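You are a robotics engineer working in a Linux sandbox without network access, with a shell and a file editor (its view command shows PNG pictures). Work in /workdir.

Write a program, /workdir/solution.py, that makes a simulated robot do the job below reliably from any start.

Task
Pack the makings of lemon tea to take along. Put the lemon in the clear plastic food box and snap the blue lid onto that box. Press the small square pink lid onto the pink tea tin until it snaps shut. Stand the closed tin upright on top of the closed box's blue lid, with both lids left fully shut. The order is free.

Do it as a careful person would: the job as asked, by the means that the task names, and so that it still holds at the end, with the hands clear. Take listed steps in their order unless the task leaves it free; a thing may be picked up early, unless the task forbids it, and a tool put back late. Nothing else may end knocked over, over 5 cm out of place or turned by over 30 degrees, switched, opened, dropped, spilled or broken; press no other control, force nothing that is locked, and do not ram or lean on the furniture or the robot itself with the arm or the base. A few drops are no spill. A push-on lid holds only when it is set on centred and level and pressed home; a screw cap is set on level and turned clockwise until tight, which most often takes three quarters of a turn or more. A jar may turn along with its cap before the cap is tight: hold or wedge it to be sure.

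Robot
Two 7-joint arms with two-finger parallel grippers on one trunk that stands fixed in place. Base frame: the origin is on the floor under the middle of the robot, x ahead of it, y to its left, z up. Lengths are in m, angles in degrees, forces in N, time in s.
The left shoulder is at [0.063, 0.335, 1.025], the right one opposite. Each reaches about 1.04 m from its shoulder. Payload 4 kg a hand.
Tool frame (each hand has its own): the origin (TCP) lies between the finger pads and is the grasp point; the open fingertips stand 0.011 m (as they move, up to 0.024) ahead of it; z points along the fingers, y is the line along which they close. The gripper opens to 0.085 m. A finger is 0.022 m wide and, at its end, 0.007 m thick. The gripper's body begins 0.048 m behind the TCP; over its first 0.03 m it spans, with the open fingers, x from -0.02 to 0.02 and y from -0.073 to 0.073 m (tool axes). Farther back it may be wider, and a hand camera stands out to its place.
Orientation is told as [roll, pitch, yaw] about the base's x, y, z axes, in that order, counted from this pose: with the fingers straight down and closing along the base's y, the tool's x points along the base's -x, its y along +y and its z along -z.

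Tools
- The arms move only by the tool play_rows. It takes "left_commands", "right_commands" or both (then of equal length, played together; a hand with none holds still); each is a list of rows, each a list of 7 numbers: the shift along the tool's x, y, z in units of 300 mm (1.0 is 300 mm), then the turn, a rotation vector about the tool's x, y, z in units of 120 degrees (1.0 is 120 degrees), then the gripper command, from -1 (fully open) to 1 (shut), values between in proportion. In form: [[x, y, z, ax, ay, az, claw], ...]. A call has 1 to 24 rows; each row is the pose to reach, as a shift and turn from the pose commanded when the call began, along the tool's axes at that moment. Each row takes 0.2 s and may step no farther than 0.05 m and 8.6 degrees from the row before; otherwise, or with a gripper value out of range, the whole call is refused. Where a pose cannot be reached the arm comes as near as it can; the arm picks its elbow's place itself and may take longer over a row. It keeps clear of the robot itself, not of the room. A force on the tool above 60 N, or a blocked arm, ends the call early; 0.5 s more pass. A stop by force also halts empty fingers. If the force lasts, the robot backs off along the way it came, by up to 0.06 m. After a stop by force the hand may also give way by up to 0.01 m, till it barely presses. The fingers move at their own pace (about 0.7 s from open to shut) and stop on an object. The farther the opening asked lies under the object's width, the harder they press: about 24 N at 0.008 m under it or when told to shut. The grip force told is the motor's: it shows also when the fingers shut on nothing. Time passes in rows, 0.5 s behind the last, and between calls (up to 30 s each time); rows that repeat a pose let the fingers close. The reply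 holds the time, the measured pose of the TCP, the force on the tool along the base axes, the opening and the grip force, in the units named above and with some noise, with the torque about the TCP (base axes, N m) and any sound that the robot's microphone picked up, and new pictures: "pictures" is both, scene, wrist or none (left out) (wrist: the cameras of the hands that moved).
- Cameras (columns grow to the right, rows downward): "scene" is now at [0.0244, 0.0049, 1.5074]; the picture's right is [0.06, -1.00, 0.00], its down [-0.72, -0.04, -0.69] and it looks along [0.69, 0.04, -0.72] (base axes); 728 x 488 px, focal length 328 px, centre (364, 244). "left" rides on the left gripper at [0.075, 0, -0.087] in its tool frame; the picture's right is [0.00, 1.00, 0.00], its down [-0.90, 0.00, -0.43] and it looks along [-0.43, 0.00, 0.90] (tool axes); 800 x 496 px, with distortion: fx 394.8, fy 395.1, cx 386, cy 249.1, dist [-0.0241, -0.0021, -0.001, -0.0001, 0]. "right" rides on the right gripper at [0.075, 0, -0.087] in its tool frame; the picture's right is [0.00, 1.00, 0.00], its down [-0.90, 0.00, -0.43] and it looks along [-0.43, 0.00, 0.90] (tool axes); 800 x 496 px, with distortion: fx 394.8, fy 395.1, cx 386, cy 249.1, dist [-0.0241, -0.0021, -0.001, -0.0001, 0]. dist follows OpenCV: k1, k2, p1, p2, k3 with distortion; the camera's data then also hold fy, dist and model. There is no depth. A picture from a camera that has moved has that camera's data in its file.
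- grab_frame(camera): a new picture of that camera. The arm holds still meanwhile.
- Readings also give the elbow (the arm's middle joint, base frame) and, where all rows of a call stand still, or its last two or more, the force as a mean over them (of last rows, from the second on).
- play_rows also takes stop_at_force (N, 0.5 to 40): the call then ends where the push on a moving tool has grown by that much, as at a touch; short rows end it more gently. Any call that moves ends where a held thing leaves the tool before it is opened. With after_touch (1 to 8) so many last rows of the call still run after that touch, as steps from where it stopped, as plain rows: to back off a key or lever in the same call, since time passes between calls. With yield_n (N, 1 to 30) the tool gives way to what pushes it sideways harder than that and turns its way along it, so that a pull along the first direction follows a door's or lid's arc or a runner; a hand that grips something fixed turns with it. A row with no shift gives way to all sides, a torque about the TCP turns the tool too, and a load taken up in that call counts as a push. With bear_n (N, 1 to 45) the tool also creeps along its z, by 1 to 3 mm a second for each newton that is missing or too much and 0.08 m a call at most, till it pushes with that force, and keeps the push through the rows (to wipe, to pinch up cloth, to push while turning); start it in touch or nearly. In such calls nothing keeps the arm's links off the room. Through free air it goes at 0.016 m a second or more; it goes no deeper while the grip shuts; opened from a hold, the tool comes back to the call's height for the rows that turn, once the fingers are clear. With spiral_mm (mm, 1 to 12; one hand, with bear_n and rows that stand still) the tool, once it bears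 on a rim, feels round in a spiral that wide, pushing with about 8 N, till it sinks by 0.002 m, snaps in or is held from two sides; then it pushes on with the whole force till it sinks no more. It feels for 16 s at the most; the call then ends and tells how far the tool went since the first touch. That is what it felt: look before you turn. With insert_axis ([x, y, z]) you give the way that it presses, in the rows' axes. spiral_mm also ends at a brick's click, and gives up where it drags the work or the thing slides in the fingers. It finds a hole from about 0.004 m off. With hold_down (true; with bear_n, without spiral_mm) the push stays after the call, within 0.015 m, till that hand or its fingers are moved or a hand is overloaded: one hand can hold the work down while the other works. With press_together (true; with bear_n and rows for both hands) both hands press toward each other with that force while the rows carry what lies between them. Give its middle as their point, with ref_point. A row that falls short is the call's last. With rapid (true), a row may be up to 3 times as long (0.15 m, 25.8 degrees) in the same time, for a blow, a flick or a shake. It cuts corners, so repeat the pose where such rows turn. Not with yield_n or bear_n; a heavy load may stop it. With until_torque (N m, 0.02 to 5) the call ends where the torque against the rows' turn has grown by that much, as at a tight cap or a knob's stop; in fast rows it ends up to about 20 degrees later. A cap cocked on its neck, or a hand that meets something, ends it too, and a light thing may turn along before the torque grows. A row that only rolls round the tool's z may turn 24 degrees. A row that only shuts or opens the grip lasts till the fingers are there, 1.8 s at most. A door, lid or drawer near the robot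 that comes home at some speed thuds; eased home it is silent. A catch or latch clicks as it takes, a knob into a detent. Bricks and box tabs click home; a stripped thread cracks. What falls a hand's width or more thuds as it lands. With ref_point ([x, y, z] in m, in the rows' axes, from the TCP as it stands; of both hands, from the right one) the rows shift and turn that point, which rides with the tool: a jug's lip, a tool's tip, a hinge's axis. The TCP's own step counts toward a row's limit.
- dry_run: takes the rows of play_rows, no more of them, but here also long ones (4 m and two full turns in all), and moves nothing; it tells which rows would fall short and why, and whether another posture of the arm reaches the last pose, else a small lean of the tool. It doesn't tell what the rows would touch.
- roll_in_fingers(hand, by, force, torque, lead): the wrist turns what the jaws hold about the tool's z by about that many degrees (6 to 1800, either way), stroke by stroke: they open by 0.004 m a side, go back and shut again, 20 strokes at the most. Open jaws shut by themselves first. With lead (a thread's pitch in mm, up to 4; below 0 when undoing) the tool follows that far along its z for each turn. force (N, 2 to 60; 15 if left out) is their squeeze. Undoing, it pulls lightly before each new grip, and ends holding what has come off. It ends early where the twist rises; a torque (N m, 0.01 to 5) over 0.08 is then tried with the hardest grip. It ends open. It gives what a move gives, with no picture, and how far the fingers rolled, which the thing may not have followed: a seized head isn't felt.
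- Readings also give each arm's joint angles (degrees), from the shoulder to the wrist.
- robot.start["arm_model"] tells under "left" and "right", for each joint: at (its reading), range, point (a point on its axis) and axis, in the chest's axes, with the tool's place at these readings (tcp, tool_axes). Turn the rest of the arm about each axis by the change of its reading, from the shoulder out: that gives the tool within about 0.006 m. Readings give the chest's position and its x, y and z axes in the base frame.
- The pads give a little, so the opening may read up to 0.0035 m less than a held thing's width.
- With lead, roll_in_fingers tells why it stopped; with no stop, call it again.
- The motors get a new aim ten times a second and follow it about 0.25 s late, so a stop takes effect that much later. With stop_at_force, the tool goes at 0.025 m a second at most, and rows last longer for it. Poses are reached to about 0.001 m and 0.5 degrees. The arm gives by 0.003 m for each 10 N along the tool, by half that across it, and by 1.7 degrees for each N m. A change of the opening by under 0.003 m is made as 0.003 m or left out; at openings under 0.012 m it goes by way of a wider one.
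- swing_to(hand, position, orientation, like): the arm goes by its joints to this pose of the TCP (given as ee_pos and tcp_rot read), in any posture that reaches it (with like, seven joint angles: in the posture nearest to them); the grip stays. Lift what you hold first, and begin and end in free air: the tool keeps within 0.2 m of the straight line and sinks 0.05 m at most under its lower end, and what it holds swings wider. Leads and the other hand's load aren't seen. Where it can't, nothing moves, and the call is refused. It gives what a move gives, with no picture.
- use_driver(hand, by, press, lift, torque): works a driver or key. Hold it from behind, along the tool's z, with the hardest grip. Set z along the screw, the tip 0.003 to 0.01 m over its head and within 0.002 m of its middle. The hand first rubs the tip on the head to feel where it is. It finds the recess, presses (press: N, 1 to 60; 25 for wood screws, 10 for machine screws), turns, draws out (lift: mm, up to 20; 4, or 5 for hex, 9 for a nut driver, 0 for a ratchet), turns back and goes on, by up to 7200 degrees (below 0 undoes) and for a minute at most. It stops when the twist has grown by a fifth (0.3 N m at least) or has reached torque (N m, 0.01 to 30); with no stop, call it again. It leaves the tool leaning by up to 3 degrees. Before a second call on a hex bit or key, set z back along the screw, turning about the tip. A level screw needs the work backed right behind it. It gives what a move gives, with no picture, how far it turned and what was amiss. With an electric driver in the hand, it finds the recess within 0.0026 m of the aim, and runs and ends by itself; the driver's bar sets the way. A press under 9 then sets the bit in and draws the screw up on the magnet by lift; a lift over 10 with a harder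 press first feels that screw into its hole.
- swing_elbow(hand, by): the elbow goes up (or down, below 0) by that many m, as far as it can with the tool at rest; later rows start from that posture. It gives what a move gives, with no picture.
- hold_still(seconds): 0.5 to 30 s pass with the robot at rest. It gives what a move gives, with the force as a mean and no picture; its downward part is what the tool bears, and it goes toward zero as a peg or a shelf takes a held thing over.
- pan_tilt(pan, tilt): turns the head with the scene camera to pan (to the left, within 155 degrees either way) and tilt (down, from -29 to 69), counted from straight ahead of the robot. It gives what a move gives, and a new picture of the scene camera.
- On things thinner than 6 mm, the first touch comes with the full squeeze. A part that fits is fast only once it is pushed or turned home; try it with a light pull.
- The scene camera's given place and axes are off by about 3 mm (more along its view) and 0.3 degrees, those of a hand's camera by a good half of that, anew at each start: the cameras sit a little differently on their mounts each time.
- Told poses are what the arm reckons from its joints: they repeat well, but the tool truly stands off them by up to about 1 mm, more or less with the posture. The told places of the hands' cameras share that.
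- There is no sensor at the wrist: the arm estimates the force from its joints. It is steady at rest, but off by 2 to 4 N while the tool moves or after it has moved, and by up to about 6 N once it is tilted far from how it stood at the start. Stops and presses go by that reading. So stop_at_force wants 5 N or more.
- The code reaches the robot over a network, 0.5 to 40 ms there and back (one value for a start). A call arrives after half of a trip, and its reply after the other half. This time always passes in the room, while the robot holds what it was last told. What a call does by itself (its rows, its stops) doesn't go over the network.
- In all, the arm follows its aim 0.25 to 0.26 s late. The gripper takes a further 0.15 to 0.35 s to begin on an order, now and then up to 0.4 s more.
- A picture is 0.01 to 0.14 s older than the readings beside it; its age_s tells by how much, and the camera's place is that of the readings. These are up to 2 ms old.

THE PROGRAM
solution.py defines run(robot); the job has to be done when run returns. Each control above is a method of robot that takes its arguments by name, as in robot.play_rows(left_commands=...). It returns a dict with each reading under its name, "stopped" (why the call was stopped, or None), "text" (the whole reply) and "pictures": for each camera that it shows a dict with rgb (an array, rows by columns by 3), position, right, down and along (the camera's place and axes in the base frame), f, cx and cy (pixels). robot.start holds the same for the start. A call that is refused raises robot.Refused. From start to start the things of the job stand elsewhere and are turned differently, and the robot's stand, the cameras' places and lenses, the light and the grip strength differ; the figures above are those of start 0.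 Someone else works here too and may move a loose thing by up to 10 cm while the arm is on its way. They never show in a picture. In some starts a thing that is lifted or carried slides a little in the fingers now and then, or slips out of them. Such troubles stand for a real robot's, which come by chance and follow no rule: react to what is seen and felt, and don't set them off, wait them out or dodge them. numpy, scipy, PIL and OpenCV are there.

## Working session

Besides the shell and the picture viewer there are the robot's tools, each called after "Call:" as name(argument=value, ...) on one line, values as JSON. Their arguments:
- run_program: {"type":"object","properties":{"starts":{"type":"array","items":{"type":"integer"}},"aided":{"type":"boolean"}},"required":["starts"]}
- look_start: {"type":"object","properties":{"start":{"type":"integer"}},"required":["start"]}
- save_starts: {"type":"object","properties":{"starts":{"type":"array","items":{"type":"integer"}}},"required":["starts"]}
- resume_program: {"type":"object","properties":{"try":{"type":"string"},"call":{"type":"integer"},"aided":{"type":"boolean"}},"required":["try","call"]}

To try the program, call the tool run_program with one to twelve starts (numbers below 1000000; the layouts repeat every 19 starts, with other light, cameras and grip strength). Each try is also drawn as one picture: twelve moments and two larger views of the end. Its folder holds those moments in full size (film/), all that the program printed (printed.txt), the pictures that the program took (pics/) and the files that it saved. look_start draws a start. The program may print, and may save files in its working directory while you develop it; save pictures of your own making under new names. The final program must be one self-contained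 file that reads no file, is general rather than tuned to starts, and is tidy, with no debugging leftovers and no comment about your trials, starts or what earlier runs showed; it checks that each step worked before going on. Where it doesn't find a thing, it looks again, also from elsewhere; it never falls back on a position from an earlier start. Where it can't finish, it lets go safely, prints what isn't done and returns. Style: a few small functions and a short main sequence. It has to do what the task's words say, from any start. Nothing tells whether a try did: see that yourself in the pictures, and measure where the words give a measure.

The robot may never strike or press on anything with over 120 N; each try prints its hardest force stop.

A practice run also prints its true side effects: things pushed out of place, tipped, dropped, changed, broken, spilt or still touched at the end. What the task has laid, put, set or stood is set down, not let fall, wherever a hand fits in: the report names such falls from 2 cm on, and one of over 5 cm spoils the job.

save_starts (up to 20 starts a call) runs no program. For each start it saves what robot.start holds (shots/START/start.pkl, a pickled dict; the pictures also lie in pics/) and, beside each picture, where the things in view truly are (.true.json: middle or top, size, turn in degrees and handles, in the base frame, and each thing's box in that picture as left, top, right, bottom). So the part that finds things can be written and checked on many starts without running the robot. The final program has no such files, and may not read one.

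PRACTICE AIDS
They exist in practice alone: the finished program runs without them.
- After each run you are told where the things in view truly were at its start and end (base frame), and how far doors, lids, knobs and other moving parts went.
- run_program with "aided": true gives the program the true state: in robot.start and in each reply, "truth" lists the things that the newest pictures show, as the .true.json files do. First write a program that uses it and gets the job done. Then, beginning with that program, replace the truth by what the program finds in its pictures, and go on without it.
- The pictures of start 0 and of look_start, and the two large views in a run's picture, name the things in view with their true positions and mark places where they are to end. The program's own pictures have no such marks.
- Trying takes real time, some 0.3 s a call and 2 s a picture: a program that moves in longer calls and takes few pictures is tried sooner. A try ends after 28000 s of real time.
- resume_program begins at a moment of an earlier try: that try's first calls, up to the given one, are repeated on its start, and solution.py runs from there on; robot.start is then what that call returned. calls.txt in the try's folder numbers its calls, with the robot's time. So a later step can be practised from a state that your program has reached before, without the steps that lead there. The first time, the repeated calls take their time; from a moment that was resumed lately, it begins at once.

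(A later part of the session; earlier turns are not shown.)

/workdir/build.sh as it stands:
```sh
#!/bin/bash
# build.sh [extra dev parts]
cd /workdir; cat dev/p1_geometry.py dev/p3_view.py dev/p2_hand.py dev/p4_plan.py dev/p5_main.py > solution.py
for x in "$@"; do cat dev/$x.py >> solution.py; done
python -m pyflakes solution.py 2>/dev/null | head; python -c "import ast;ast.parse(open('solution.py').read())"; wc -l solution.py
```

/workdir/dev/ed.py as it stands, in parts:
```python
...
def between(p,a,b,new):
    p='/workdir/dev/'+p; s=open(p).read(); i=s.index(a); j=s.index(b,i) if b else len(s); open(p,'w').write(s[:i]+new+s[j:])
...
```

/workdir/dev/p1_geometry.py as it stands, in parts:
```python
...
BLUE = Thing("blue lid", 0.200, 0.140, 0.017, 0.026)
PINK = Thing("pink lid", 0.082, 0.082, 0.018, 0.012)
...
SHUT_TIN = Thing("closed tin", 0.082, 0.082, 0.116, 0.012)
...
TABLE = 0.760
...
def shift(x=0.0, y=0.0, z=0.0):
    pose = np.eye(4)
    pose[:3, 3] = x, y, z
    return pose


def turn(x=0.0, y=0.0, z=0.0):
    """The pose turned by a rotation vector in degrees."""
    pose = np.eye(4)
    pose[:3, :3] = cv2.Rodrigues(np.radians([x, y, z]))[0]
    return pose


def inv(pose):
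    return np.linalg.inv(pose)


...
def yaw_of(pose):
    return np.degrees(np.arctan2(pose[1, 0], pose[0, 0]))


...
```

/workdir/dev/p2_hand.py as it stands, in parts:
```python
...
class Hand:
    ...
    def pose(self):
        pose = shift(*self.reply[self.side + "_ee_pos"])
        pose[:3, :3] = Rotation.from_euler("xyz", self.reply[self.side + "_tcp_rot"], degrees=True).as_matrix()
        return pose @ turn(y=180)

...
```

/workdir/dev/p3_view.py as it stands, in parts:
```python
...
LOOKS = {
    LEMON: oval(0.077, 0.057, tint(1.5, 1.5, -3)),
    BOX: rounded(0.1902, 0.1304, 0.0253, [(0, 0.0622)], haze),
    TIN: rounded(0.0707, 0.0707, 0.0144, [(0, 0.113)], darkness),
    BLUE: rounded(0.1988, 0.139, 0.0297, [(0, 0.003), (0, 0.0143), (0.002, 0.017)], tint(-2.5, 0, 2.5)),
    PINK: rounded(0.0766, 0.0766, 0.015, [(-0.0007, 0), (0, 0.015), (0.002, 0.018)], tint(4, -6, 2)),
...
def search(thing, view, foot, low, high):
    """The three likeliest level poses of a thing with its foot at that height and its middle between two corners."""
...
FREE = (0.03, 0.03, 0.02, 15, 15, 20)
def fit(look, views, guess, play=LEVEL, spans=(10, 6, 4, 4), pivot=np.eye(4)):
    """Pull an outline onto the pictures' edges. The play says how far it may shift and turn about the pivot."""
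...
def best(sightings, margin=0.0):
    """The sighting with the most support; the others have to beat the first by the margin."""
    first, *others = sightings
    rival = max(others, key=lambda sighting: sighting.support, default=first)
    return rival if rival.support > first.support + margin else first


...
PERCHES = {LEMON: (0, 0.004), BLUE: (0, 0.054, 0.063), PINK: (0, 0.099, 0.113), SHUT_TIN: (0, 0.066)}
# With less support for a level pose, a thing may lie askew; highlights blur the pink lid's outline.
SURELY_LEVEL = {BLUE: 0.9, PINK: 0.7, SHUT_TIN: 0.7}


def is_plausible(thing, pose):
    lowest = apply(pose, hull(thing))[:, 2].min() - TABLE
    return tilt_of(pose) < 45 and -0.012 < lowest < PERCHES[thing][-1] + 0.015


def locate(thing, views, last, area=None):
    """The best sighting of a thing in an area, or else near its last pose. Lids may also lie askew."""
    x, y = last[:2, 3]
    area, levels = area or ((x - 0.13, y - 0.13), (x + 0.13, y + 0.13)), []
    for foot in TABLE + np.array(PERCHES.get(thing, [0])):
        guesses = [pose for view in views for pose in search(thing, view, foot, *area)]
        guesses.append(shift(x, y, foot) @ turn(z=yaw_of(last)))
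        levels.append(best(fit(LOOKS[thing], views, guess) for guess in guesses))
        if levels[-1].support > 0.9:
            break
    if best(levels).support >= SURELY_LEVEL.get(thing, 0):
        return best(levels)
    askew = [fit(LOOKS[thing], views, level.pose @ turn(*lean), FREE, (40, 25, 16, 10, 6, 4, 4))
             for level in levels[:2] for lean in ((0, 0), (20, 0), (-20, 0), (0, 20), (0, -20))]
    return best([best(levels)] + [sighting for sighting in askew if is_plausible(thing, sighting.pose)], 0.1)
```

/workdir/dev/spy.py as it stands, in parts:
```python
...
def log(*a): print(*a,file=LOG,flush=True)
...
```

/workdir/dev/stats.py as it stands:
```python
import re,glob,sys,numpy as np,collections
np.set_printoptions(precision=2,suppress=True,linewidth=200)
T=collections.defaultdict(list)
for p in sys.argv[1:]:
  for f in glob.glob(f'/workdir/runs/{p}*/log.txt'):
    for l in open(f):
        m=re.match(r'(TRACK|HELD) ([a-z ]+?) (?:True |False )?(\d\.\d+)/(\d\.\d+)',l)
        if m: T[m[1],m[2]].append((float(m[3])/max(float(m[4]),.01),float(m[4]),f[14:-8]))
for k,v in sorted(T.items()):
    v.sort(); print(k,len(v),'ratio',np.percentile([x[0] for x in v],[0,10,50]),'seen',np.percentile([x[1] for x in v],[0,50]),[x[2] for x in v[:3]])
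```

```bash
cd /workdir && cat dev/p2_hand.py dev/p4_plan.py
```

```text
# ---------------------------------------------------------------- the hands

# How far a held thing may shift and turn at the fingertips; y is the line along which they close.
SLIDE = {BLUE: (0.003, 0.0004, 0.0007, 2, 2, 0.7), PINK: (0.003, 0.0005, 0.003, 0.2, 1.3, 0.3),
         SHUT_TIN: (0.003, 0.0005, 0.003, 0.2, 1.3, 0.3)}
SAG = 0.1                               # how far it may sink unseen, as a share of its length


def gripper_balls(opening):
    """Balls (x, y, z, radius in the tool's frame) that fill out fingers, body, wrist and camera."""
    half, tip = opening / 2, fingertip(opening)
    balls = [(0, 0, z, 0.046) for z in (-0.11, -0.14, -0.18, -0.22, -0.26)]
    balls += [(0.08, 0, -0.097, 0.032), (0, 0, -0.07, 0.024)]
    for side in (-1, 1):
        balls += [(x, side * (half + 0.004), tip - 0.005, 0.006) for x in (-0.007, 0.007)]
        balls += [(0, side * (half + 0.002), tip - 0.022, 0.013), (0, side * (half + 0.007), tip - 0.04, 0.016),
                  (0, side * (half + 0.012), tip - 0.062, 0.02), (0, side * 0.045, -0.08, 0.026),
                  (0.06, side * 0.03, -0.17, 0.03)]
    return np.array(balls)


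def gaps(tools, balls, obstacles):
    """How near the balls come to each obstacle at any of these tool poses."""
    centres = np.array([apply(tool, balls[:, :3]) for tool in tools])
    return [(distance_to(thing, pose, centres) - balls[:, 3]).min() for thing, pose in obstacles.items()]


class Hand:
    """One arm with its gripper and camera. Both share the things' known poses and the snaps heard."""

    def __init__(self, robot, side, poses, snaps):
        self.robot, self.side, self.poses, self.snaps = robot, side, poses, snaps
        self.reply, self.shoulder = robot.start, SHOULDER[side]
        self.aim, self.asked = self.pose, OPEN
        self.lens = View(robot.start["pictures"][side])
        self.mount = inv(self.pose) @ self.lens.pose
        self.fingers = Sighting(np.eye(4), 0.7, 1)
        self.load = self.load_pose = self.load_width = None

    @property
    def pose(self):
        pose = shift(*self.reply[self.side + "_ee_pos"])
        pose[:3, :3] = Rotation.from_euler("xyz", self.reply[self.side + "_tcp_rot"], degrees=True).as_matrix()
        return pose @ turn(y=180)

    @property
    def opening(self):
        return self.reply[self.side + "_opening"]

    @property
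    def force(self):
        return np.array(self.reply[self.side + "_contact_force"])

    def bearing(self, pose):
        x, y = pose[:2, 3] - self.shoulder[:2]
        return np.degrees(np.arctan2(y, x))

    def strain(self, pose):
        """How awkward a tool pose is for this arm; infinite where it cannot be taken."""
        arm = apply(pose, (0, 0, -WRIST)) - self.shoulder
        span, twist = np.linalg.norm(arm), abs(yaw_of(pose) - self.bearing(pose))
        if span > REACH or twist > 135 or arm @ pose[:3, 2] < -0.55 * span:
            return np.inf
        return (twist / 120) ** 2 + (tilt_of(pose) / 35) ** 2 + (max(span - 0.67, 0) / 0.05) ** 2

    def drawn_in(self, pose):
        """The pose, pulled level toward the shoulder as far as the arm's length demands."""
        arm = apply(pose, (0, 0, -WRIST)) - self.shoulder
        share = np.sqrt(REACH ** 2 - arm[2] ** 2 - 1e-6) / np.linalg.norm(arm[:2])
        return shift(*arm[:2] * min(share - 1, 0)) @ pose

    def obstacles(self, *but):
        return {thing: pose for thing, pose in self.poses.items() if thing not in (self.load, *but)}

    def is_clear(self, tools):
        """Whether gripper and load, even if it sags, keep off all things at these tool poses."""
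        balls = gripper_balls(max(self.opening, self.asked))
        if self.load:
            balls = np.vstack([balls, np.pad(apply(self.load_pose, hull(self.load)), ((0, 0), (0, 1)))])
            tools = [shift(z=-SAG * self.load.length) @ tool for tool in tools]
        return min(gaps(tools, balls, self.obstacles()), default=1) > (0.014 if self.load else 0.03)

    def path(self, goals, step):
        poses = [self.aim]
        for goal in goals:
            start = poses[-1]
            angle = np.linalg.norm(rotvec(inv(start) @ goal))
            count = int(max(apart(start, goal) / step, angle / min(8.0, 600 * step))) + 1
            poses += [blend(start, goal, (k + 1) / count) for k in range(count)]
        return poses[1:]

    def call(self, control, **arguments):
        try:
            reply = getattr(self.robot, control)(**arguments)
        except self.robot.Refused as refusal:
            raise Setback(f"the robot refused: {refusal}") from refusal
        self.snaps += [line for line in reply["text"].splitlines() if "heard" in line and "snap" in line]
        return reply

    def play(self, poses, **options):
        steps = [inv(self.aim) @ pose for pose in poses]
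        rows = [np.r_[s[:3, 3] / 0.3, rotvec(s) / 120, 1 - 2 * self.asked / OPEN].tolist() for s in steps]
        self.reply = self.call("play_rows", **{self.side + "_commands": rows}, **options)
        if self.reply["stopped"]:
            self.aim = min(self.path(poses, 0.0005), key=partial(mismatch, self.pose))
        else:
            self.aim = poses[-1]

    def move(self, *goals, step=0.045, feel=None):
        """Go through the poses. With feel (N), stop at a touch and return whether there was one."""
        poses = self.path(goals, step)
        for first in range(0, len(poses), 24):
            self.play(poses[first:first + 24], **({"stop_at_force": feel} if feel else {}))
            error = mismatch(self.aim, self.pose)
            self.aim = blend(self.aim, self.pose, 1.0 if error > 0.004 else 0.15)
            if self.load and self.opening < max(self.load_width - 0.003, self.asked + 0.001):
                lost, self.load = self.load, None
                raise Setback(f"the {lost.name} slipped out of the fingers")
            if self.reply["stopped"] and feel:
                return True
            if self.reply["stopped"] or error > 0.015:
                raise Setback(f"the {self.side} arm did not get where it was sent")
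        return False

    def grip(self, opening):
        self.asked = opening
        self.play([self.aim])

    def crossing(self, goal, height):
        """Poses from above the hand to above the goal, turning the way round that the wrist allows."""
        start, end = (at_height(pose, max(pose[2, 3], height)) for pose in (self.aim, goal))
        swing = yaw_of(end) - yaw_of(start)
        count = int(max(apart(start, end) / 0.04, np.hypot(swing, tilt_of(start) - tilt_of(end)) / 7.5)) + 2
        return [self.drawn_in(spun(blend(start, spun(end, -swing), share), swing * share))
                for share in np.linspace(0, 1, count)]

    def travel(self, goal):
        """Go up, across and down to a pose, no higher than it takes to clear all things."""
        for height in max(self.aim[2, 3], goal[2, 3]) + np.arange(0, 0.25, 0.01):
            way = self.crossing(goal, height)
            if self.is_clear(way):
                break
        self.move(*way, goal)

    def blind_spots(self, with_load=True):
        """Where in its picture the hand's camera sees only the fingers or what they hold."""
        half, tip = self.opening / 2, fingertip(self.opening)
        pad = 0.012, ((0, 0), (0.009, 0), (0.013, 0.013), (0.014, 0.04), (0, 0.04))
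        link = 0.014, ((0, 0.04), (0.014, 0.04), (0.033, 0.049), (0.046, 0.075), (0, 0.075))
        parts = [[(x, side * (half + y), tip - z) for x in (-depth, depth) for y, z in profile]
                 for side in (-1, 1) for depth, profile in (pad, link)]
        if self.load and with_load:
            parts.append(apply(self.load_pose, hull(self.load)))
        mask = np.zeros(self.lens.blind.shape, np.uint8)
        for part in parts:
            pixels = self.lens.pixels(apply(self.fingers.pose @ inv(self.mount), part))
            cv2.fillConvexPoly(mask, cv2.convexHull(pixels.astype(np.int32)), 1)
        return cv2.dilate(mask, np.ones((9, 9), np.uint8)) > 0

    def measure_load(self, view, tool):
        """Find how the load now lies in the fingers; the blue lid, held by its edge, may sag."""
        pinch = inv(self.load_pose) @ shift(z=fingertip(self.opening) - 0.003)
        pivot = shift(*pinch[:3, 3]) @ turn(z=yaw_of(pinch))
        guesses = [tool @ self.load_pose @ pivot @ turn(x=sag) @ inv(pivot)
                   for sag in ((0, -6, 6) if self.load is BLUE else (0,))]
        fits = [fit(LOOKS[self.load], [view], guess, SLIDE[self.load], (30, 16, 8, 5, 3, 3), pivot)
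                for guess in guesses]
        held = best([each._replace(support=2 * each.support - each.seen) for each in fits], 0.1)
        if held.support > 0:
            self.load_pose = inv(tool) @ held.pose

    def look(self):
        """Take a picture at rest. Open fingers in it tell how the camera really sits; a load is measured anew."""
        time.sleep(0.5)
        view = View(self.call("grab_frame", camera=self.side)["pictures"][self.side])
        tool = view.pose @ inv(self.mount)
        if self.asked == OPEN and self.fingers.support < 0.98:
            fingers = fit(FINGERS, [view], tool, (0.003, 0.003, 0.003, 0.05, 0.05, 0.2), (20, 12, 6, 3, 3), self.mount)
            self.fingers = best([self.fingers, fingers._replace(pose=inv(view.pose) @ fingers.pose @ self.mount)])
        view.pose = view.pose @ inv(self.fingers.pose)
        if self.load in SLIDE:
            view.blind = self.blind_spots(with_load=False)
            self.measure_load(view, tool)
        view.blind = self.blind_spots()
        return view


# ---------------------------------------------------------------- the steps and the poses for them

PITCHES = (-10, 0, 8, 15, 20, 25, 30, 35, 40, 45, 52)


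def tips_at(point, attitude, opening):
    """The tool pose whose fingers' lowest edge lies at the point."""
    edge = -0.011 * np.clip(attitude[2, 0] / 0.08, -1, 1)
    return shift(*point) @ attitude @ shift(x=-edge, z=-fingertip(opening))


def ridge_grips():
    """Pinches of the blue lid's raised edge, as (cost, tool pose in the thing's frame)."""
    for heading, side, pitch in product((0, 90, 180, 270), (-1, 1), PITCHES):
        across = (BLUE.length if heading % 180 else BLUE.width) / 2 - RIDGE / 2
        grip = tips_at((0, side * across, PANEL[BLUE] - 0.001), pointing(0, pitch), RIDGE)
        yield (1.5 if heading % 180 else 0) + (pitch / 30) ** 2, turn(z=heading) @ grip


def square_grips(height):
    """Grips across the pink lid with the fingertips at that height."""
    for heading, pitch in product((0, 90, 180, 270), PITCHES):
        behind = -0.010 * np.sign(pitch) * max(1 - abs(pitch) / 40, 0)
        yield 0, turn(z=heading) @ tips_at((behind, 0, height), pointing(0, pitch), PINK.width)


def lemon_grips():
    for heading, pitch, roll in product((0, 180), PITCHES, (-24, -12, 0, 12, 24)):
        yield (roll / 20) ** 2, shift(z=LEMON.height / 2) @ turn(x=roll) @ pointing(heading, pitch) @ shift(z=-0.006)


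# A thing goes to its seat: that high over the base's foot, at any multiple of the angle, within the slack (along,
# across). The fingers come wide, are asked to be tight and stop at the width. A lid and its base become one result.
Step = namedtuple("Step", "thing base height angle slack grips wide tight width result")
SHUT_THE_TIN = Step(PINK, TIN, 0.099, 90, (0.01, 0.01), list(square_grips(0.0015)), OPEN, 0, PINK.width, SHUT_TIN)
PACK_THE_LEMON = Step(LEMON, BOX, 0.004, 15, (0.07, 0.04), list(lemon_grips()), OPEN, 0.052, LEMON.width, None)
SHUT_THE_BOX = Step(BLUE, BOX, 0.054, 180, (0.01, 0.01), list(ridge_grips()), 0.035, 0, RIDGE, SHUT_BOX)
STACK_THE_TIN = Step(SHUT_TIN, SHUT_BOX, 0.066, 15, (0.03, 0.015), list(square_grips(0.09)), OPEN, 0, PINK.width, None)


def loosened(opening):
    return min(opening + 0.016, OPEN)


def seats(step, poses):
    return [poses[step.base] @ shift(z=step.height) @ turn(z=angle) for angle in range(0, 360, step.angle)]


def is_seated(step, pose, poses):
    x, y, z = (inv(poses[step.base]) @ pose)[:3, 3]
    level = step.thing is LEMON or (abs(z - step.height) < 0.003 and tilt_of(pose) < 5)
    return level and abs(x) < step.slack[0] and abs(y) < step.slack[1]


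def cheapest(options, failure):
    """The choice with the least finite cost among (cost, choice) pairs."""
    cost, choice = min(options, key=lambda option: option[0], default=(np.inf, None))
    if not np.isfinite(cost):
        raise Setback(failure)
    return choice


def effort(hand, pose, grip, opening, obstacles):
    """The cost of a grip on a thing at that pose, coming from above; it grows steeply near the obstacles."""
    cost = hand.strain(pose @ grip) + hand.strain(at_height(pose, max(TABLE + 0.14, pose[2, 3] + 0.03)) @ grip)
    if np.isfinite(cost):
        for gap in gaps([pose @ grip], gripper_balls(opening), obstacles):
            cost += (max(0.02 - gap, 0) / 0.008) ** 3
    return cost


def seat_options(hand, step, grip):
    obstacles = hand.obstacles(step.thing, step.result and step.base)
    return [(effort(hand, seat, grip, loosened(step.width), obstacles), seat) for seat in seats(step, hand.poses)]


def choose_seat(hand, step):
    return cheapest(seat_options(hand, step, inv(hand.load_pose)), f"the {step.base.name} is out of reach")


def choose_grip(hands, step):
    """The hand and grip that serve best both for taking the thing and for setting it down."""
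    options = []
    for hand, (cost, grip) in product(hands, step.grips):
        cost += effort(hand, hand.poses[step.thing], grip, step.wide, hand.obstacles(step.thing))
        if np.isfinite(cost):
            options.append((cost + min(option[0] for option in seat_options(hand, step, grip)), (hand, grip)))
    return cheapest(options, f"the {step.thing.name} is out of reach")


def share_in_view(hand, thing, tools):
    """How much of a thing's top edge the hand's camera would see from each tool pose."""
    rim = apply(hand.poses[thing], ring(thing.length + 0.01, thing.width + 0.01, thing.corner, thing.height, 24)[0])
    points = np.array([apply(inv(tool @ hand.mount), rim) for tool in tools])
    return in_sight(hand.blind_spots(), hand.lens.pixels(points)).mean(axis=1)


def overhead(hand, thing, aside):
    """A tool pose from which the empty hand's camera looks down on a thing."""
    top, tools, costs = apply(hand.poses[thing], (0, 0, thing.height)), [], []
    for pitch, height in product((12, 18, 24, 30, 36, 42), (0.19, 0.23, 0.27)):
        tool = pointing(hand.bearing(hand.poses[thing]), pitch)
        tool = shift(*top + (0, aside, height) - apply(tool, hand.mount[:3, 3])) @ tool
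        tool = at_height(tool, max(tool[2, 3], TABLE + 0.17))
        tools.append(hand.drawn_in(tool))
        costs.append(20 * apart(tool, tools[-1]) + 3 * height + 0.3 * hand.strain(tools[-1])
                     + (0 if hand.is_clear(tools[-1:]) else np.inf))
    return cheapest(zip(costs - 6 * share_in_view(hand, thing, tools), tools), f"there is no view of the {thing.name}")


def lookout(hand, base, goal):
    """A tool pose on the way to the goal from which the camera sees the base past the load."""
    offsets = np.arange(-0.15, 0.16, 0.03)
    tools = [shift(x, y, z) @ goal for x, y, z in product(offsets, offsets, (0, 0.03, 0.06))]
    tools = [tool for tool in tools if np.isfinite(hand.strain(tool)) and hand.is_clear([tool])] + [goal]
    nearest = min(hand.poses[base][0, 3], hand.poses[hand.load][0, 3])
    costs = [5 * (apart(hand.aim, tool) + apart(tool, goal)) + 15 * tool[2, 3]
             + 30 * max(nearest - (tool @ hand.load_pose)[0, 3], 0) for tool in tools]
    return tools[np.argmin(costs - 6 * np.minimum(share_in_view(hand, base, tools), 0.75))]
```

```bash
cd /workdir && cat dev/p5_main.py; cat dev/ed.py; cat dev/spy.py
```

```text
# ---------------------------------------------------------------- finding things

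WORK_AREA = (0.55, -0.65), (1.05, 0.8)
# Where the left and the right hand go to look over the table: x, their y, pitch.
OUTLOOKS = [(0.60, (0.32, -0.08), 30), (0.72, (0.15, -0.25), 40), (0.58, (0.60, -0.45), 22)]


def park(hand):
    rest = shift(0.5, np.copysign(0.55, hand.shoulder[1]), 1.05) @ pointing(0, 20)
    if apart(hand.aim, rest) > 0.01:
        hand.travel(rest)


def face_outward(hand):
    """Turn the wrist a quarter of the way toward having the camera on the hand's far side."""
    model = hand.robot.start["arm_model"][hand.side]
    way = np.sign(model["at"][6] * model["axis"][6][2])
    hand.move(shift(0.5, hand.shoulder[1], 1.1) @ pointing(90 * way))


def loose_things(poses):
    tin = [SHUT_TIN] if SHUT_TIN in poses else [TIN, PINK]
    return tin + ([SHUT_BOX] if SHUT_BOX in poses else [BOX, BLUE, LEMON])


def is_covered(thing, poses):
    """Whether a lid now lies over the place where the thing was last seen."""
    lid = {TIN: PINK, BOX: BLUE, LEMON: BLUE}.get(thing)
    return (thing in poses and lid in poses and poses[lid][2, 3] > TABLE + 0.01
            and np.linalg.norm((poses[lid] - poses[thing])[:2, 3]) < (lid.length + thing.width) / 2)


def survey(hands):
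    """Look over the table with both hands, from further places as long as something is missing."""
    poses = hands[0].poses
    missing = loose_things(poses)
    for x, ys, pitch in OUTLOOKS:
        views = []
        for hand, y in sorted(zip(hands, ys), key=lambda pair: pair[0].aim[2, 3]):
            hand.asked = OPEN
            hand.travel(shift(x, y, 1.15) @ pointing(0, pitch))
            views.append(hand.look())
        found = {thing: locate(thing, views, poses.get(thing, np.eye(4)), WORK_AREA) for thing in missing}
        poses.update({thing: found[thing].pose for thing in missing if found[thing].support > 0.5})
        missing = [thing for thing in missing if found[thing].support <= 0.5 and not is_covered(thing, poses)]
        if not missing:
            break
    return missing


def track(hand, thing, view):
    """Update a thing's pose from a view of the place where it was; false if it isn't about there."""
    old = hand.poses[thing]
    sighting = fit(LOOKS[thing], [view], old, spans=(16, 10, 7, 7))
    if sighting.support < 0.85 * sighting.seen:
        sighting = best([sighting, locate(thing, [view], old)], max(0.1, 0.4 - sighting.support))
    if sighting.support > max(0.5 * sighting.seen, 0.2):
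        hand.poses[thing] = sighting.pose
        return True
    return False


def inspect(hand, thing):
    """Measure a thing from overhead, and also from beside if it was moved, lies askew or is hard to make out."""
    views, hand.asked = [], OPEN
    for aside in (0, 0.06, -0.06):
        old = hand.poses[thing]
        hand.travel(overhead(hand, thing, aside))
        views.append(hand.look())
        pose, support, _ = locate(thing, views[-2:], old)
        if support < 0.4:
            break
        hand.poses[thing] = pose
        if support > 0.6 and apart(old, pose) < 0.03 and (aside or tilt_of(pose) < 1):
            return
    raise Setback(f"the {thing.name} is not where it was")


# ---------------------------------------------------------------- handling things

def pick_up(hand, step):
    thing, planned = step.thing, hand.poses[step.thing]
    _, grip = choose_grip([hand], step)
    hand.snaps.clear()
    hand.asked = step.wide
    hand.travel(planned @ shift(z=0.055 if thing is LEMON else 0.04) @ grip)
    if not track(hand, thing, hand.look()) or mismatch(planned, hand.poses[thing]) > 0.012:
        raise Setback(f"the {thing.name} has moved")
    goal = hand.poses[thing] @ grip
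    hand.move(hand.poses[thing] @ inv(planned) @ hand.aim, goal, step=0.005, feel=7)
    if apart(hand.pose, goal) < 0.006:
        hand.grip(step.tight)
        if max(step.width - 0.005, step.tight + 0.0012) < hand.opening < step.width + 0.005:
            x, _, z = (inv(hand.pose) @ goal)[:3, 3]
            hand.load, hand.load_pose, hand.load_width = thing, shift(x, 0, z) @ inv(grip), hand.opening
            return
        hand.grip(step.wide)
    raise Setback(f"the fingers missed the {thing.name}")


def carry(hand, step):
    """Bring the load over its base, looking at both afresh on the way; gives the seat to put it on."""
    def above(seat):
        return at_height(seat, TABLE + step.base.height + 0.017 + SAG * step.thing.length) @ inv(hand.load_pose)

    goal, old = above(choose_seat(hand, step)), hand.poses[step.base]
    hand.travel(lookout(hand, step.base, goal) if step.result else goal)
    if not track(hand, step.base, hand.look()) and share_in_view(hand, step.base, [hand.aim])[0] > 0.45:
        raise Setback(f"the {step.base.name} is not where it was")
    if mismatch(old, hand.poses[step.base]) < 0.003:
        hand.poses[step.base] = blend(old, hand.poses[step.base], 0.5)
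    seat = choose_seat(hand, step)
    if mismatch(hand.aim, above(seat)) > 0.01:
        hand.travel(above(seat))
    return seat


def release(hand):
    hand.poses[hand.load], hand.load = hand.pose @ hand.load_pose, None
    hand.grip(loosened(hand.opening))
    hand.move(shift(z=0.03) @ hand.aim, step=0.015)


def set_down(hand, place, depth=0.012):
    """Lower the load until it is felt to rest on its place or not far below it, and let go."""
    tool = place @ inv(hand.load_pose)
    hand.move(shift(z=0.022) @ tool, step=0.015)
    if not hand.move(shift(z=-depth) @ tool, step=0.003, feel=6):
        raise Setback(f"there is nothing under the {hand.load.name}")
    release(hand)


def put_back(hand):
    """Return a load to where it was taken from."""
    if hand.load:
        place = hand.poses[hand.load]
        hand.travel(shift(z=0.03) @ place @ inv(hand.load_pose))
        set_down(hand, place, place[2, 3] - TABLE + 0.012)


def hook_on(hand, step, seat):
    """Hook one corner of the tilted lid over the rim, draw it up against the rim, then level and lower it."""
    toward_shoulder = apply(inv(seat), hand.shoulder)[:2]
    gripped_at = inv(hand.load_pose)[:2, 3]
    sx, sy = np.sign(np.where(np.abs(gripped_at) > 0.04, gripped_at, toward_shoulder))
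    corner = shift(sx * step.base.length / 2, sy * step.base.width / 2)
    tilt = corner @ turn(*np.degrees((-sy * 0.009 / step.base.width, sx * 0.009 / step.base.length))) @ inv(corner)
    rim = step.base.height - step.height

    def tool(outward, z, attitude=np.eye(4)):
        return seat @ shift(sx * outward, sy * outward, z) @ attitude @ inv(hand.load_pose)

    hand.move(tool(0.004, rim + 0.012, tilt), step=0.006)
    hand.look()
    hand.move(tool(0.004, rim + 0.007, tilt), tool(0.004, rim - 0.006, tilt), tool(-0.002, rim - 0.006, tilt),
              tool(-0.002, rim - 0.006), step=0.002, feel=10)
    hand.move(tool(-0.001, rim - 0.007), tool(-0.001, -0.007), step=0.002, feel=6)
    hand.look()


def put_on(hand, step):
    for _ in range(3):
        hook_on(hand, step, carry(hand, step))
        if is_seated(step, hand.pose @ hand.load_pose, hand.poses):
            return release(hand)
    raise Setback(f"the {step.thing.name} does not go onto the {step.base.name}")


def press_shut(hand, step):
    """Press on the middle of the seated lid with shut fingers, harder and harder; tells whether it snapped."""
    lid, poses = step.thing, hand.poses
    middle = shift(*apply(poses[lid], (0, 0, PANEL[lid])))
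    tools = [tips_at((0, 0, 0), pointing(hand.bearing(middle) + twist, pitch), 0)
             for twist, pitch in product((-60, -30, 0, 30, 60), PITCHES)]
    tool = middle @ cheapest([(effort(hand, middle, tool, 0, hand.obstacles(lid, step.base, LEMON)), tool)
                              for tool in tools], f"the {lid.name} is out of reach")
    hand.grip(0)
    hand.travel(shift(z=0.015) @ tool)
    sits = hand.move(shift(z=-0.008) @ tool, step=0.002, feel=6) and apart(hand.pose, tool) < 0.0035
    touch, first_force = hand.aim, hand.force
    while sits and not hand.snaps and np.linalg.norm(hand.force) < 50 and apart(hand.pose, tool) < 0.025:
        harder = shift(*0.0006 * (hand.force - first_force)[:2], -0.004) @ hand.aim
        hand.play([blend(hand.aim, harder, 0.5), harder])
        if hand.reply["stopped"] or apart(hand.aim, touch) > 0.07:
            break
    hand.move(touch, shift(z=0.03) @ tool, step=0.01)
    if not hand.snaps:
        return False
    hand.snaps.clear()
    poses[step.result] = at_height(poses[lid], TABLE)
    for thing in set(poses) - set(loose_things(poses)):
        del poses[thing]
    return True


# ---------------------------------------------------------------- the job

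def finish(hand, step):
    """Whether the thing is seen on its seat and, if it is a lid, snaps shut under a press."""
    inspect(hand, step.thing)
    return is_seated(step, hand.poses[step.thing], hand.poses) and (not step.result or press_shut(hand, step))


def attempt(hands, step):
    """Take stock, bring the step's thing to its seat, see that it sits there, and press a lid shut."""
    for hand in hands:
        put_back(hand)
    for thing in survey(hands):
        if thing in (step.thing, step.base):
            raise Setback(f"the {thing.name} is nowhere to be seen")
    hand, _ = choose_grip(hands, step)
    park(hands[1 - hands.index(hand)])
    if step.result and not is_covered(step.base, hand.poses):
        inspect(hand, step.base)
    if not finish(hand, step):
        pick_up(hand, step)
        if step.result:
            put_on(hand, step)
        else:
            set_down(hand, carry(hand, step))
        if not finish(hand, step):
            raise Setback(f"the {step.thing.name} is not home")


def achieve(action, *arguments, tries=7):
    """Carry an action out, starting anew after each setback; tells whether it was done."""
    for _ in range(tries):
        try:
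            action(*arguments)
            return True
        except Setback as setback:
            print("Setback:", setback)
    return False


def run(robot):
    poses, snaps = {}, []
    hands = [Hand(robot, side, poses, snaps) for side in SHOULDER]
    for hand in hands:
        achieve(face_outward, hand, tries=2)
    tin_shut = achieve(attempt, hands, SHUT_THE_TIN)
    packed = achieve(attempt, hands, PACK_THE_LEMON)
    box_shut = packed and achieve(attempt, hands, SHUT_THE_BOX)
    stacked = tin_shut and box_shut and achieve(attempt, hands, STACK_THE_TIN)
    for hand, action in product(hands, (put_back, park)):
        achieve(action, hand, tries=2)
    for done, text in ((tin_shut, "the tin is shut"), (packed, "the lemon is in the box"),
                       (box_shut, "the box is shut"), (stacked, "the tin stands on the box")):
        print("Done:" if done else "Not done:", text)


def sub(p,a,b):
    p='/workdir/dev/'+p; s=open(p).read(); assert s.count(a)>=1,(p,a); open(p,'w').write(s.replace(a,b))
def between(p,a,b,new):
    p='/workdir/dev/'+p; s=open(p).read(); i=s.index(a); j=s.index(b,i) if b else len(s); open(p,'w').write(s[:i]+new+s[j:])
G,Vw,H,P,M='p1_geometry.py','p3_view.py','p2_hand.py','p4_plan.py','p5_main.py'


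# ================= development logging
import pickle, time, traceback
LOG=open('log.txt','w')
def log(*a): print(*a,file=LOG,flush=True)
def fmt(p): return f"{np.round(p[:3,3],4).tolist()} yaw {yaw_of(p):.1f} tilt {tilt_of(p):.1f}"
class Spy:
    def __init__(s,r):
        s.r=r; s.start=r.start; s.Refused=r.Refused; s.n=0; s.raw={}; s.eat(r.start); s.meta=[]
    def eat(s,r):
        for x in r.get('truth') or []:
            if 'centre' not in x: continue
            n={'lemon':LEMON,'food box':BOX,'tea tin':TIN}.get(x['name'])
            if x['name']=='lid': n=BLUE if max(x['size'])>0.15 else PINK
            if n:
                raw=(x['centre'],x.get('yaw'),x.get('tilt'),x['foot_top_z'])
                if s.raw.get(n.name)!=raw: log('      TRUE',n.name,*raw)
                s.raw[n.name]=raw
    def call(s,k,kw): return getattr(s.r,k)(**kw)
    def __getattr__(s,k):
        def f(**kw):
            r=s.call(k,kw); s.n+=1
            if k=='play_rows':
                h='left' if 'left_commands' in kw else 'right'
                ex=[l[:150].replace('the force on the tool changed by as much as was asked; the commanded pose now lies on the row','FORCE')[:110] for l in r['text'].split('\n') if not l.startswith(('left_','right_','chest','head p','time','left j','right j'))]
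                log(f"  {s.n} t{r['time_s']} {h[0]} n{len(kw[h+'_commands'])}",r[h+'_ee_pos'],r[h+'_tcp_rot'],'F',r[h+'_contact_force'],'op',r[h+'_opening'],*ex)
            else: log(f'  {s.n}',k,kw,*[l for l in r['text'].split('\n') if 'heard' in l])
            s.eat(r); return r
        return f
def _wrap(name,show):
    f=globals()[name]
    def g(*a,**k):
        t0=time.process_time(); r=f(*a,**k); log(name.upper(),show(r,*a),f'({time.process_time()-t0:.2f}s)'); return r
    globals()[name]=g
_wrap('locate',lambda r,t,*a:f'{t.name} {fmt(r.pose)} {r.support:.2f}/{r.seen:.2f}')
_wrap('choose_grip',lambda r,hs,st:f'{st.thing.name} {r[0].side} {fmt(hs[0].poses[st.thing]@r[1])}')
_wrap('is_seated',lambda r,st,p,P:f'{st.thing.name} {r} {fmt(inv(P[st.base]@shift(z=st.height))@p)}')
_wrap('lookout',lambda r,h,b,g:f'{np.round((r-g)[:3,3],3)} {share_in_view(h,b,[r])}')
_fit=fit; FITS=[]
def fit(*a,**k):
    r=_fit(*a,**k); FITS.append(r); return r
_track=track
def track(h,t,v):
    FITS.clear(); old=h.poses[t]; r=_track(h,t,v); log('TRACK',t.name,r,f'{FITS[0].support:.2f}/{FITS[0].seen:.2f}',fmt(h.poses[t]),'d',np.round((h.poses[t]-old)[:3,3]*1000,1)); return r
_look=Hand.look
def _l(h):
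    lp=h.load_pose; FITS.clear(); v=_look(h); R=h.robot
    if h.load in SLIDE:
        a=h.pose@lp; b=h.pose@h.load_pose; log('HELD',h.load.name,f'{FITS[0].support:.2f}/{FITS[0].seen:.2f}',np.round((b-a)[:3,3]*1000,1),np.round(rotvec(inv(a)@b),1),fmt(b))
    elif FITS: log('FINGERS',h.side,round(FITS[0].support,2),np.round(h.fingers.pose[:3,3]*1000,1))
    R.meta.append(dict(n=R.n,side=h.side,truth=dict(R.raw),cam=v.pose,blind=np.packbits(v.blind),poses={t.name:p for t,p in h.poses.items()},tool=h.pose,tool2=v.pose@h.fingers.pose@inv(h.mount),load=h.load and h.load.name,load_pose=lp,opening=h.opening))
    return v
Hand.look=_l
_play=Hand.play
def _p(h,poses,**k):
    _play(h,poses,**k); log('   e',np.round((h.pose-h.aim)[:3,3]*1000,1),np.round(rotvec(h.pose@inv(h.aim)),2),'stop' if h.reply['stopped'] else '')
Hand.play=_p
_init=Setback.__init__
def _i(s,*a): log('SETBACK',*a); _init(s,*a)
Setback.__init__=_i
_run=run
def run(robot):
    import gzip
    R=Spy(robot)
    try: _run(R)
    finally: pickle.dump(R.meta,gzip.open('meta.pkl.gz','wb'))
```

```bash
cd /workdir && cat > /tmp/e.py <<'EOF'
from dev.ed import *
sub(Vw,'''# With less support for a level pose, a thing may lie askew; highlights blur the pink lid's outline.
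SURELY_LEVEL = {BLUE: 0.9, PINK: 0.7, SHUT_TIN: 0.7}
''','')
between(Vw,'def locate(',None,'''def locate(thing, views, last, area=None):
    """The best sighting of a thing in an area, or else, with more care, near its last pose. Lids may lie askew."""
    x, y = last[:2, 3]
    corners, levels = area or ((x - 0.13, y - 0.13), (x + 0.13, y + 0.13)), []
    for foot in TABLE + np.array(PERCHES.get(thing, [0])):
        guesses = [pose for view in views for pose in search(thing, view, foot, *corners)]
        guesses.append(shift(x, y, foot) @ turn(z=yaw_of(last)))
        levels.append(best(fit(LOOKS[thing], views, guess) for guess in guesses))
        if levels[-1].support > 0.9:
            break
    if thing not in (BLUE, PINK, SHUT_TIN) or best(levels).support > (0.6 if area else 0.9):
        return best(levels)
    askew = [fit(LOOKS[thing], views, level.pose @ turn(*lean), FREE, (40, 25, 16, 10, 6, 4, 4))
             for level in levels[:2] for lean in ((0, 0), (20, 0), (-20, 0), (0, 20), (0, -20))]
    return best([best(levels)] + [sighting for sighting in askew if is_plausible(thing, sighting.pose)], 0.1)


''')
sub(H,'''        """Find how the load now lies in the fingers; the blue lid, held by its edge, may sag."""''','''        """Find how the load now lies in the fingers."""''')
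sub(H,'''        guesses = [tool @ self.load_pose @ pivot @ turn(x=sag) @ inv(pivot)
                   for sag in ((0, -6, 6) if self.load is BLUE else (0,))]
''','''        guesses = [tool @ self.load_pose @ pivot @ turn(*lean) @ inv(pivot) for lean in LEANS[self.load]]
''')
sub(H,'''SAG = 0.1 ''','''LEANS = {BLUE: ((0, 0), (-6, 0), (6, 0)), PINK: ((0, 0), (0, -12), (0, 12)), SHUT_TIN: ((0, 0),)}
SAG = 0.1 ''')
EOF
python /tmp/e.py && PYTHONPATH=. ./build.sh spy && sed -n 1,12p dev/p2_hand.py; cat dev/t_find.py; cat dev/lib2.py
```

```text
961 solution.py
# ---------------------------------------------------------------- the hands

# How far a held thing may shift and turn at the fingertips; y is the line along which they close.
SLIDE = {BLUE: (0.003, 0.0004, 0.0007, 2, 2, 0.7), PINK: (0.003, 0.0005, 0.003, 0.2, 1.3, 0.3),
         SHUT_TIN: (0.003, 0.0005, 0.003, 0.2, 1.3, 0.3)}
LEANS = {BLUE: ((0, 0), (-6, 0), (6, 0)), PINK: ((0, 0), (0, -12), (0, 12)), SHUT_TIN: ((0, 0),)}
SAG = 0.1                               # how far it may sink unseen, as a share of its length


def gripper_balls(opening):
    """Balls (x, y, z, radius in the tool's frame) that fill out fingers, body, wrist and camera."""
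    half, tip = opening / 2, fingertip(opening)
import sys; sys.path.insert(0,'/workdir')
import os; os.environ['OMP_NUM_THREADS']='1'; os.environ['OPENBLAS_NUM_THREADS']='1'
from dev.lib2 import *
from multiprocessing import Pool
cv2.setNumThreads(1)
def things(m):
    T=m['truth']; out=[]
    z=lambda n:T[n][0][2]; lv=lambda n:T[n][2]<2
    if abs(z('pink lid')-0.769)<0.002 and lv('pink lid'): out+=[PINK,TIN]
    if abs(z('pink lid')-z('tea tin')-0.0505)<0.002 and lv('pink lid'): out+=[SHUT_TIN]
    if abs(z('blue lid')-0.768)<0.002: out+=[BLUE,BOX,LEMON]
    if abs(z('blue lid')-0.821)<0.002 and z('tea tin')<0.83: out+=[SHUT_BOX]
    return out
def inview(v,t,p): return in_sight(v.blind,v.project(apply(p,LOOKS[t].rings[-1 if t is not LEMON else 6]))).mean()
def one(a):
    m,names=a; v=V(m); res=[]
    for t in things(m):
        if t.name not in names: continue
        p=tpose(m,t)
        if inview(v,t,p)<0.97: continue
        s=locate(t,[v],shift(0.04,-0.05)@p if os.environ.get('MOVED') else p); e=err(t,s.pose,p)
        res.append((m['file'],t.name,m['tool'][2,3]>1.1,s.support,np.linalg.norm(e[:3]),e))
    return res
def data():
    return [m for ms in old().values() for m in ms if not m['load'] and m['tag'].startswith(('survey','top'))]+[m for m in allmetas('01*') if not m['load'] and m['tool'][2,3]>0.92 and m['truth']]
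if __name__=='__main__':
    names=sys.argv[1].split(','); D=data()[::int(sys.argv[2])]
    with Pool(2) as P: R=[r for rs in P.map(one,[(m,names) for m in D],8) for r in rs]
    for n in names:
        for far in (True,False):
            r=[x for x in R if x[1]==n and x[2]==far]
            if not r: continue
            print(n,'far' if far else 'near',len(r),'support pct',np.percentile([x[3] for x in r],[0,2,10,50]),'err',np.percentile([x[4] for x in r],[50,90,98,100]))
            for x in [x for x in r if x[3]<0.62 or x[4]>12][:8]: print('    ',x[0][14:],round(x[3],2),x[5])
import sys,types,pickle,os,gzip,glob,time
import numpy as np, cv2
src=''.join(open(f'/workdir/dev/{p}.py').read() for p in ('p1_geometry','p3_view','p2_hand','p4_plan','p5_main'))
S=types.ModuleType('S'); exec(compile(src,'S','exec'),S.__dict__)
globals().update({k:v for k,v in S.__dict__.items() if not k.startswith('__')})
from dev.vis import load,tile
BYNAME={t.name:t for t in vars(S).values() if isinstance(t,Thing)}
np.set_printoptions(precision=2,suppress=True,linewidth=200)
def metas(run):
    d='/workdir/runs/'+os.path.basename(run); M=pickle.load(gzip.open(d+'/meta.pkl.gz'))
    for m in M: m['file']=f"{d}/pics/{m['n']+1:03d}_{m['side']}.png"; m['run']=os.path.basename(run)
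    fs=[f for f in sorted(glob.glob(d+'/pics/*.png')) if not os.path.basename(f).startswith('000') and 'scene' not in f]
    if len(fs)==len(M):
        for m,f in zip(M,fs): m['file']=f
    return M
def allmetas(pat): return [m for d in sorted(glob.glob('/workdir/runs/'+pat)) if os.path.exists(d+'/meta.pkl.gz') for m in metas(d)]
def fakehand(m,v):
    h=Hand.__new__(Hand); h.side=m['side']; h.reply={h.side+'_opening':m['opening']}; h.lens=v; h.mount=inv(m['tool'])@v.pose
    h.fingers=Sighting(np.eye(4),1,1); h.load=BYNAME.get(m['load']); h.load_pose=m['load_pose']; return h
def V(m,with_load=True):
    v=View(load(m['file'])); v.pose=m['cam']@m.get('E',np.eye(4)); v.blind=fakehand(m,v).blind_spots(with_load); return v
def old(): return pickle.load(open('/workdir/pics/ds_00789.pkl','rb'))
def tagged(R,*tags): return [m for ms in R.values() for m in ms if m['tag'] in tags]
def tpose(m,t):
    t={SHUT_BOX:BOX,SHUT_TIN:TIN}.get(t,t)
    c,yaw,tilt,ft=m['truth'][t.name]; z=c[2]-t.height/2
    if abs(z-0.76)<0.0012: z=0.76
    return shift(c[0],c[1],z)@turn(z=yaw)
def draw(v,look,pose,size=500,gain=1.0,m=25):
    pts,n,out,st,seen=edges(look,v,look.colour(v.rgb),pose,3); pts,out,st=pts[seen],out[seen],st[seen]; uv=v.project(apply(pose,pts))
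    if len(uv)==0: return np.zeros((10,10,3),np.uint8)
    lo=np.maximum(uv.min(0)-m,0).astype(int); hi=(uv.max(0)+m).astype(int)
    im=np.clip(v.rgb*gain,0,255).astype(np.uint8); im[v.blind&(np.indices(v.blind.shape).sum(0)%8==0)]=(0,0,255)
    im=im[lo[1]:hi[1],lo[0]:hi[0]]; sc=size/max(im.shape[:2]); im=cv2.resize(im,None,fx=sc,fy=sc,interpolation=cv2.INTER_CUBIC)
    for u,o,s in zip(uv,out,st): cv2.circle(im,tuple(((u-lo+.5)*sc).astype(int).tolist()),1,(0,255,0) if abs(o)<2 and s>.5 else (255,0,0),-1)
    return im
def err(t,p,q,tool=None):
    d=p[:3,3]-q[:3,3]
    if tool is not None: d=turn(z=-yaw_of(tool))[:3,:3]@d
    s=90 if t.length==t.width else 180
    return np.r_[d*1000,(yaw_of(p)-yaw_of(q)+s/2)%s-s/2,tilt_of(p)]

def truetool(m):
    d=os.path.dirname(m['file']); raw=View(load(m['file']))
    mount=np.array([[0,-.9026,-.4305,.075],[1,0,0,0],[0,-.4305,.9026,-.087],[0,0,0,1]])
    return m.get('tool2',raw.pose@inv(mount))
```

```bash
cd /workdir && time timeout 560 python dev/t_find.py "pink lid,closed tin" 4
```

```text
pink lid far 23 support pct [0.65 0.7  0.78 0.89] err [ 1.66 12.43 16.96 18.16]
     012_start31/pics/008_left.png 0.97 [ 0.17  7.15 13.67  4.57 28.35]
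     012_start35/pics/005_left.png 0.92 [-2.17  8.29 11.74  6.31 28.4 ]
     013_start43/pics/005_left.png 0.93 [-2.64  4.27 17.45  5.42 35.65]
pink lid near 38 support pct [0.76 0.79 0.85 0.97] err [ 0.98  1.92  6.33 16.2 ]
     009_start14/pics/003_left.png 0.98 [ 3.14 -1.21 15.85  1.93 24.92]
closed tin far 84 support pct [0.62 0.64 0.79 0.98] err [ 1.96  3.33  9.45 76.65]
     011_start20/pics/067_left.png 0.62 [0.27 0.56 0.   0.06 0.  ]
     014_start52/pics/094_left.png 0.86 [ 59.01 -35.14  34.04  -0.91  42.84]
closed tin near 56 support pct [0.7  0.77 0.91 0.99] err [1.   2.01 4.83 5.33]
real	0m14.043s
user	0m24.339s
sys	0m1.614s
```

```bash
cd /workdir && cat > /tmp/e.py <<'EOF'
from dev.ed import *
sub(Vw,'''def locate(thing, views, last, area=None):
    """The best sighting of a thing in an area, or else, with more care, near its last pose. Lids may lie askew."""
    x, y = last[:2, 3]
    corners, levels = area or''','''def locate(thing, views, last, area=None, enough=0.65):
    """The best sighting of a thing in an area, or else near its last pose. Unless a level pose has
    enough support, a lid may also lie askew."""
    x, y = last[:2, 3]
    area, levels = area or''')
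sub(Vw,'foot, *corners)','foot, *area)')
sub(Vw,'> (0.6 if area else 0.9):','> enough:')
sub(M,'locate(thing, views[-2:], old)','locate(thing, views[-2:], old, enough=0.9)')
EOF
PYTHONPATH=. python /tmp/e.py && ./build.sh spy && python dev/stats.py 01 2>&1 | tail -20; grep -h "IS_SEATED" runs/01[234]*/log.txt | awk '{print $2,$3,$4, $(NF-4), $NF}' | sort | awk '{k=$1" "$2" "$3; if ($1=="lemon") next; print}' | sort -k1,3 -k5,5n | awk '$5>0.6' | head -50
```

```text
962 solution.py
('HELD', 'blue lid') 154 ratio [0.46 0.82 0.97] seen [0.28 0.35] ['012_start39', '012_start39', '012_start39']
('HELD', 'closed tin') 47 ratio [0.42 0.79 0.92] seen [0.43 0.51] ['012_start31', '013_start50', '011_start12']
('HELD', 'pink lid') 156 ratio [0.4  0.81 0.96] seen [0.57 0.79] ['014_start57', '012_start37', '012_start33']
('TRACK', 'blue lid') 62 ratio [0.57 0.82 0.98] seen [0.5  0.57] ['012_start36', '012_start39', '012_start39']
('TRACK', 'closed box') 47 ratio [0.96 0.97 1.  ] seen [0.09 0.36] ['012_start33', '014_start61', '011_start23']
('TRACK', 'closed tin') 49 ratio [0.53 0.7  0.99] seen [1. 1.] ['012_start31', '013_start44', '013_start42']
('TRACK', 'food box') 103 ratio [0.   0.78 0.94] seen [0.06 0.58] ['011_start17', '010_start0', '012_start32']
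('TRACK', 'lemon') 54 ratio [0.54 0.66 0.79] seen [1. 1.] ['010_start0', '011_start17', '013_start42']
('TRACK', 'pink lid') 61 ratio [0.5  0.83 0.99] seen [1. 1.] ['012_start36', '014_start57', '013_start44']
('TRACK', 'tea tin') 56 ratio [0.48 0.79 0.93] seen [0.59 0.84] ['013_start44', '013_start44', '011_start22']
```

```bash
cd /workdir && python - <<'EOF'
import glob,re
import numpy as np
rows=[]
for f in sorted(glob.glob('runs/01[1234]*/log.txt')):
    L=open(f).read().split('\n')
    for i,l in enumerate(L):
        m=re.match(r'IS_SEATED (.*) (True|False) \[(.*)\] yaw (\S+) tilt (\S+)',l)
        if m:
            held=L[i-1].startswith('HELD')
            rows.append((m[1],held,m[2],[float(x) for x in m[3].split(',')],float(m[5]),f[5:-8]))
for n in ('pink lid','blue lid','closed tin'):
    for held in (True,False):
        r=[x for x in rows if x[0]==n and x[1]==held and np.hypot(*x[3][:2])<0.03]
        if not r: continue
        z=np.array([x[3][2] for x in r])*1000; t=np.array([x[4] for x in r])
        print(n,held,len(r),'z',np.percentile(z,[0,5,50,95,100]).round(1),'tilt',np.percentile(t,[50,90,95,100]).round(1))
        for x in r:
            if x[2]=='False' or x[4]>1.2 or abs(x[3][2])>0.002: print('   ',x)
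EOF
```

```text
pink lid True 49 z [-2.7 -0.5  0.6  1.6  2.4] tilt [0.2 0.4 0.5 1. ]
    ('pink lid', True, 'True', [0.001, 0.0007, -0.0027], 0.0, '012_start37')
    ('pink lid', True, 'True', [-0.0003, -0.002, 0.0024], 0.1, '014_start60')
pink lid False 53 z [ 0.   0.   0.   2.7 13.5] tilt [ 0.   0.   4.5 20.1]
    ('pink lid', False, 'False', [-0.005, 0.0044, 0.0135], 20.1, '011_start28')
    ('pink lid', False, 'False', [0.0035, 0.0016, 0.0073], 14.7, '014_start52')
    ('pink lid', False, 'False', [0.0012, 0.0052, 0.0068], 11.3, '014_start57')
blue lid True 49 z [-11.6  -0.4   0.5   1.8   2.8] tilt [0.3 1.  1.9 6.2]
    ('blue lid', True, 'True', [0.0022, -0.0023, 0.0021], 1.0, '011_start8')
    ('blue lid', True, 'False', [-0.0005, 0.0013, -0.0083], 4.7, '012_start39')
    ('blue lid', True, 'False', [-0.002, -0.0015, -0.0116], 6.2, '012_start39')
    ('blue lid', True, 'True', [0.0015, -0.0012, 0.0023], 0.7, '013_start49')
    ('blue lid', True, 'True', [-0.003, -0.0018, 0.0028], 2.4, '014_start57')
blue lid False 55 z [0.  0.  0.  9.  9.1] tilt [0.  0.  0.9 6.1]
    ('blue lid', False, 'False', [0.0028, -0.0005, 0.009], 0.0, '012_start39')
    ('blue lid', False, 'False', [0.003, -0.0005, 0.009], 0.0, '012_start39')
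    ('blue lid', False, 'False', [0.0026, -0.0003, 0.009], 0.0, '012_start39')
    ('blue lid', False, 'False', [0.0027, -0.0003, 0.009], 0.0, '012_start39')
    ('blue lid', False, 'False', [0.0027, -0.0003, 0.009], 0.0, '012_start39')
    ('blue lid', False, 'False', [-0.003, -0.0003, 0.0037], 3.1, '014_start57')
    ('blue lid', False, 'False', [-0.0034, -0.0008, 0.0041], 3.1, '014_start57')
    ('blue lid', False, 'False', [-0.0011, -0.0007, 0.0091], 6.1, '014_start57')
closed tin False 46 z [0.  0.  0.  0.  2.8] tilt [0.  0.  0.  1.8]
    ('closed tin', False, 'True', [-0.0002, 0.0009, 0.0025], 1.8, '011_start17')
    ('closed tin', False, 'True', [-0.0002, -0.0019, 0.0028], 0.9, '012_start31')
```

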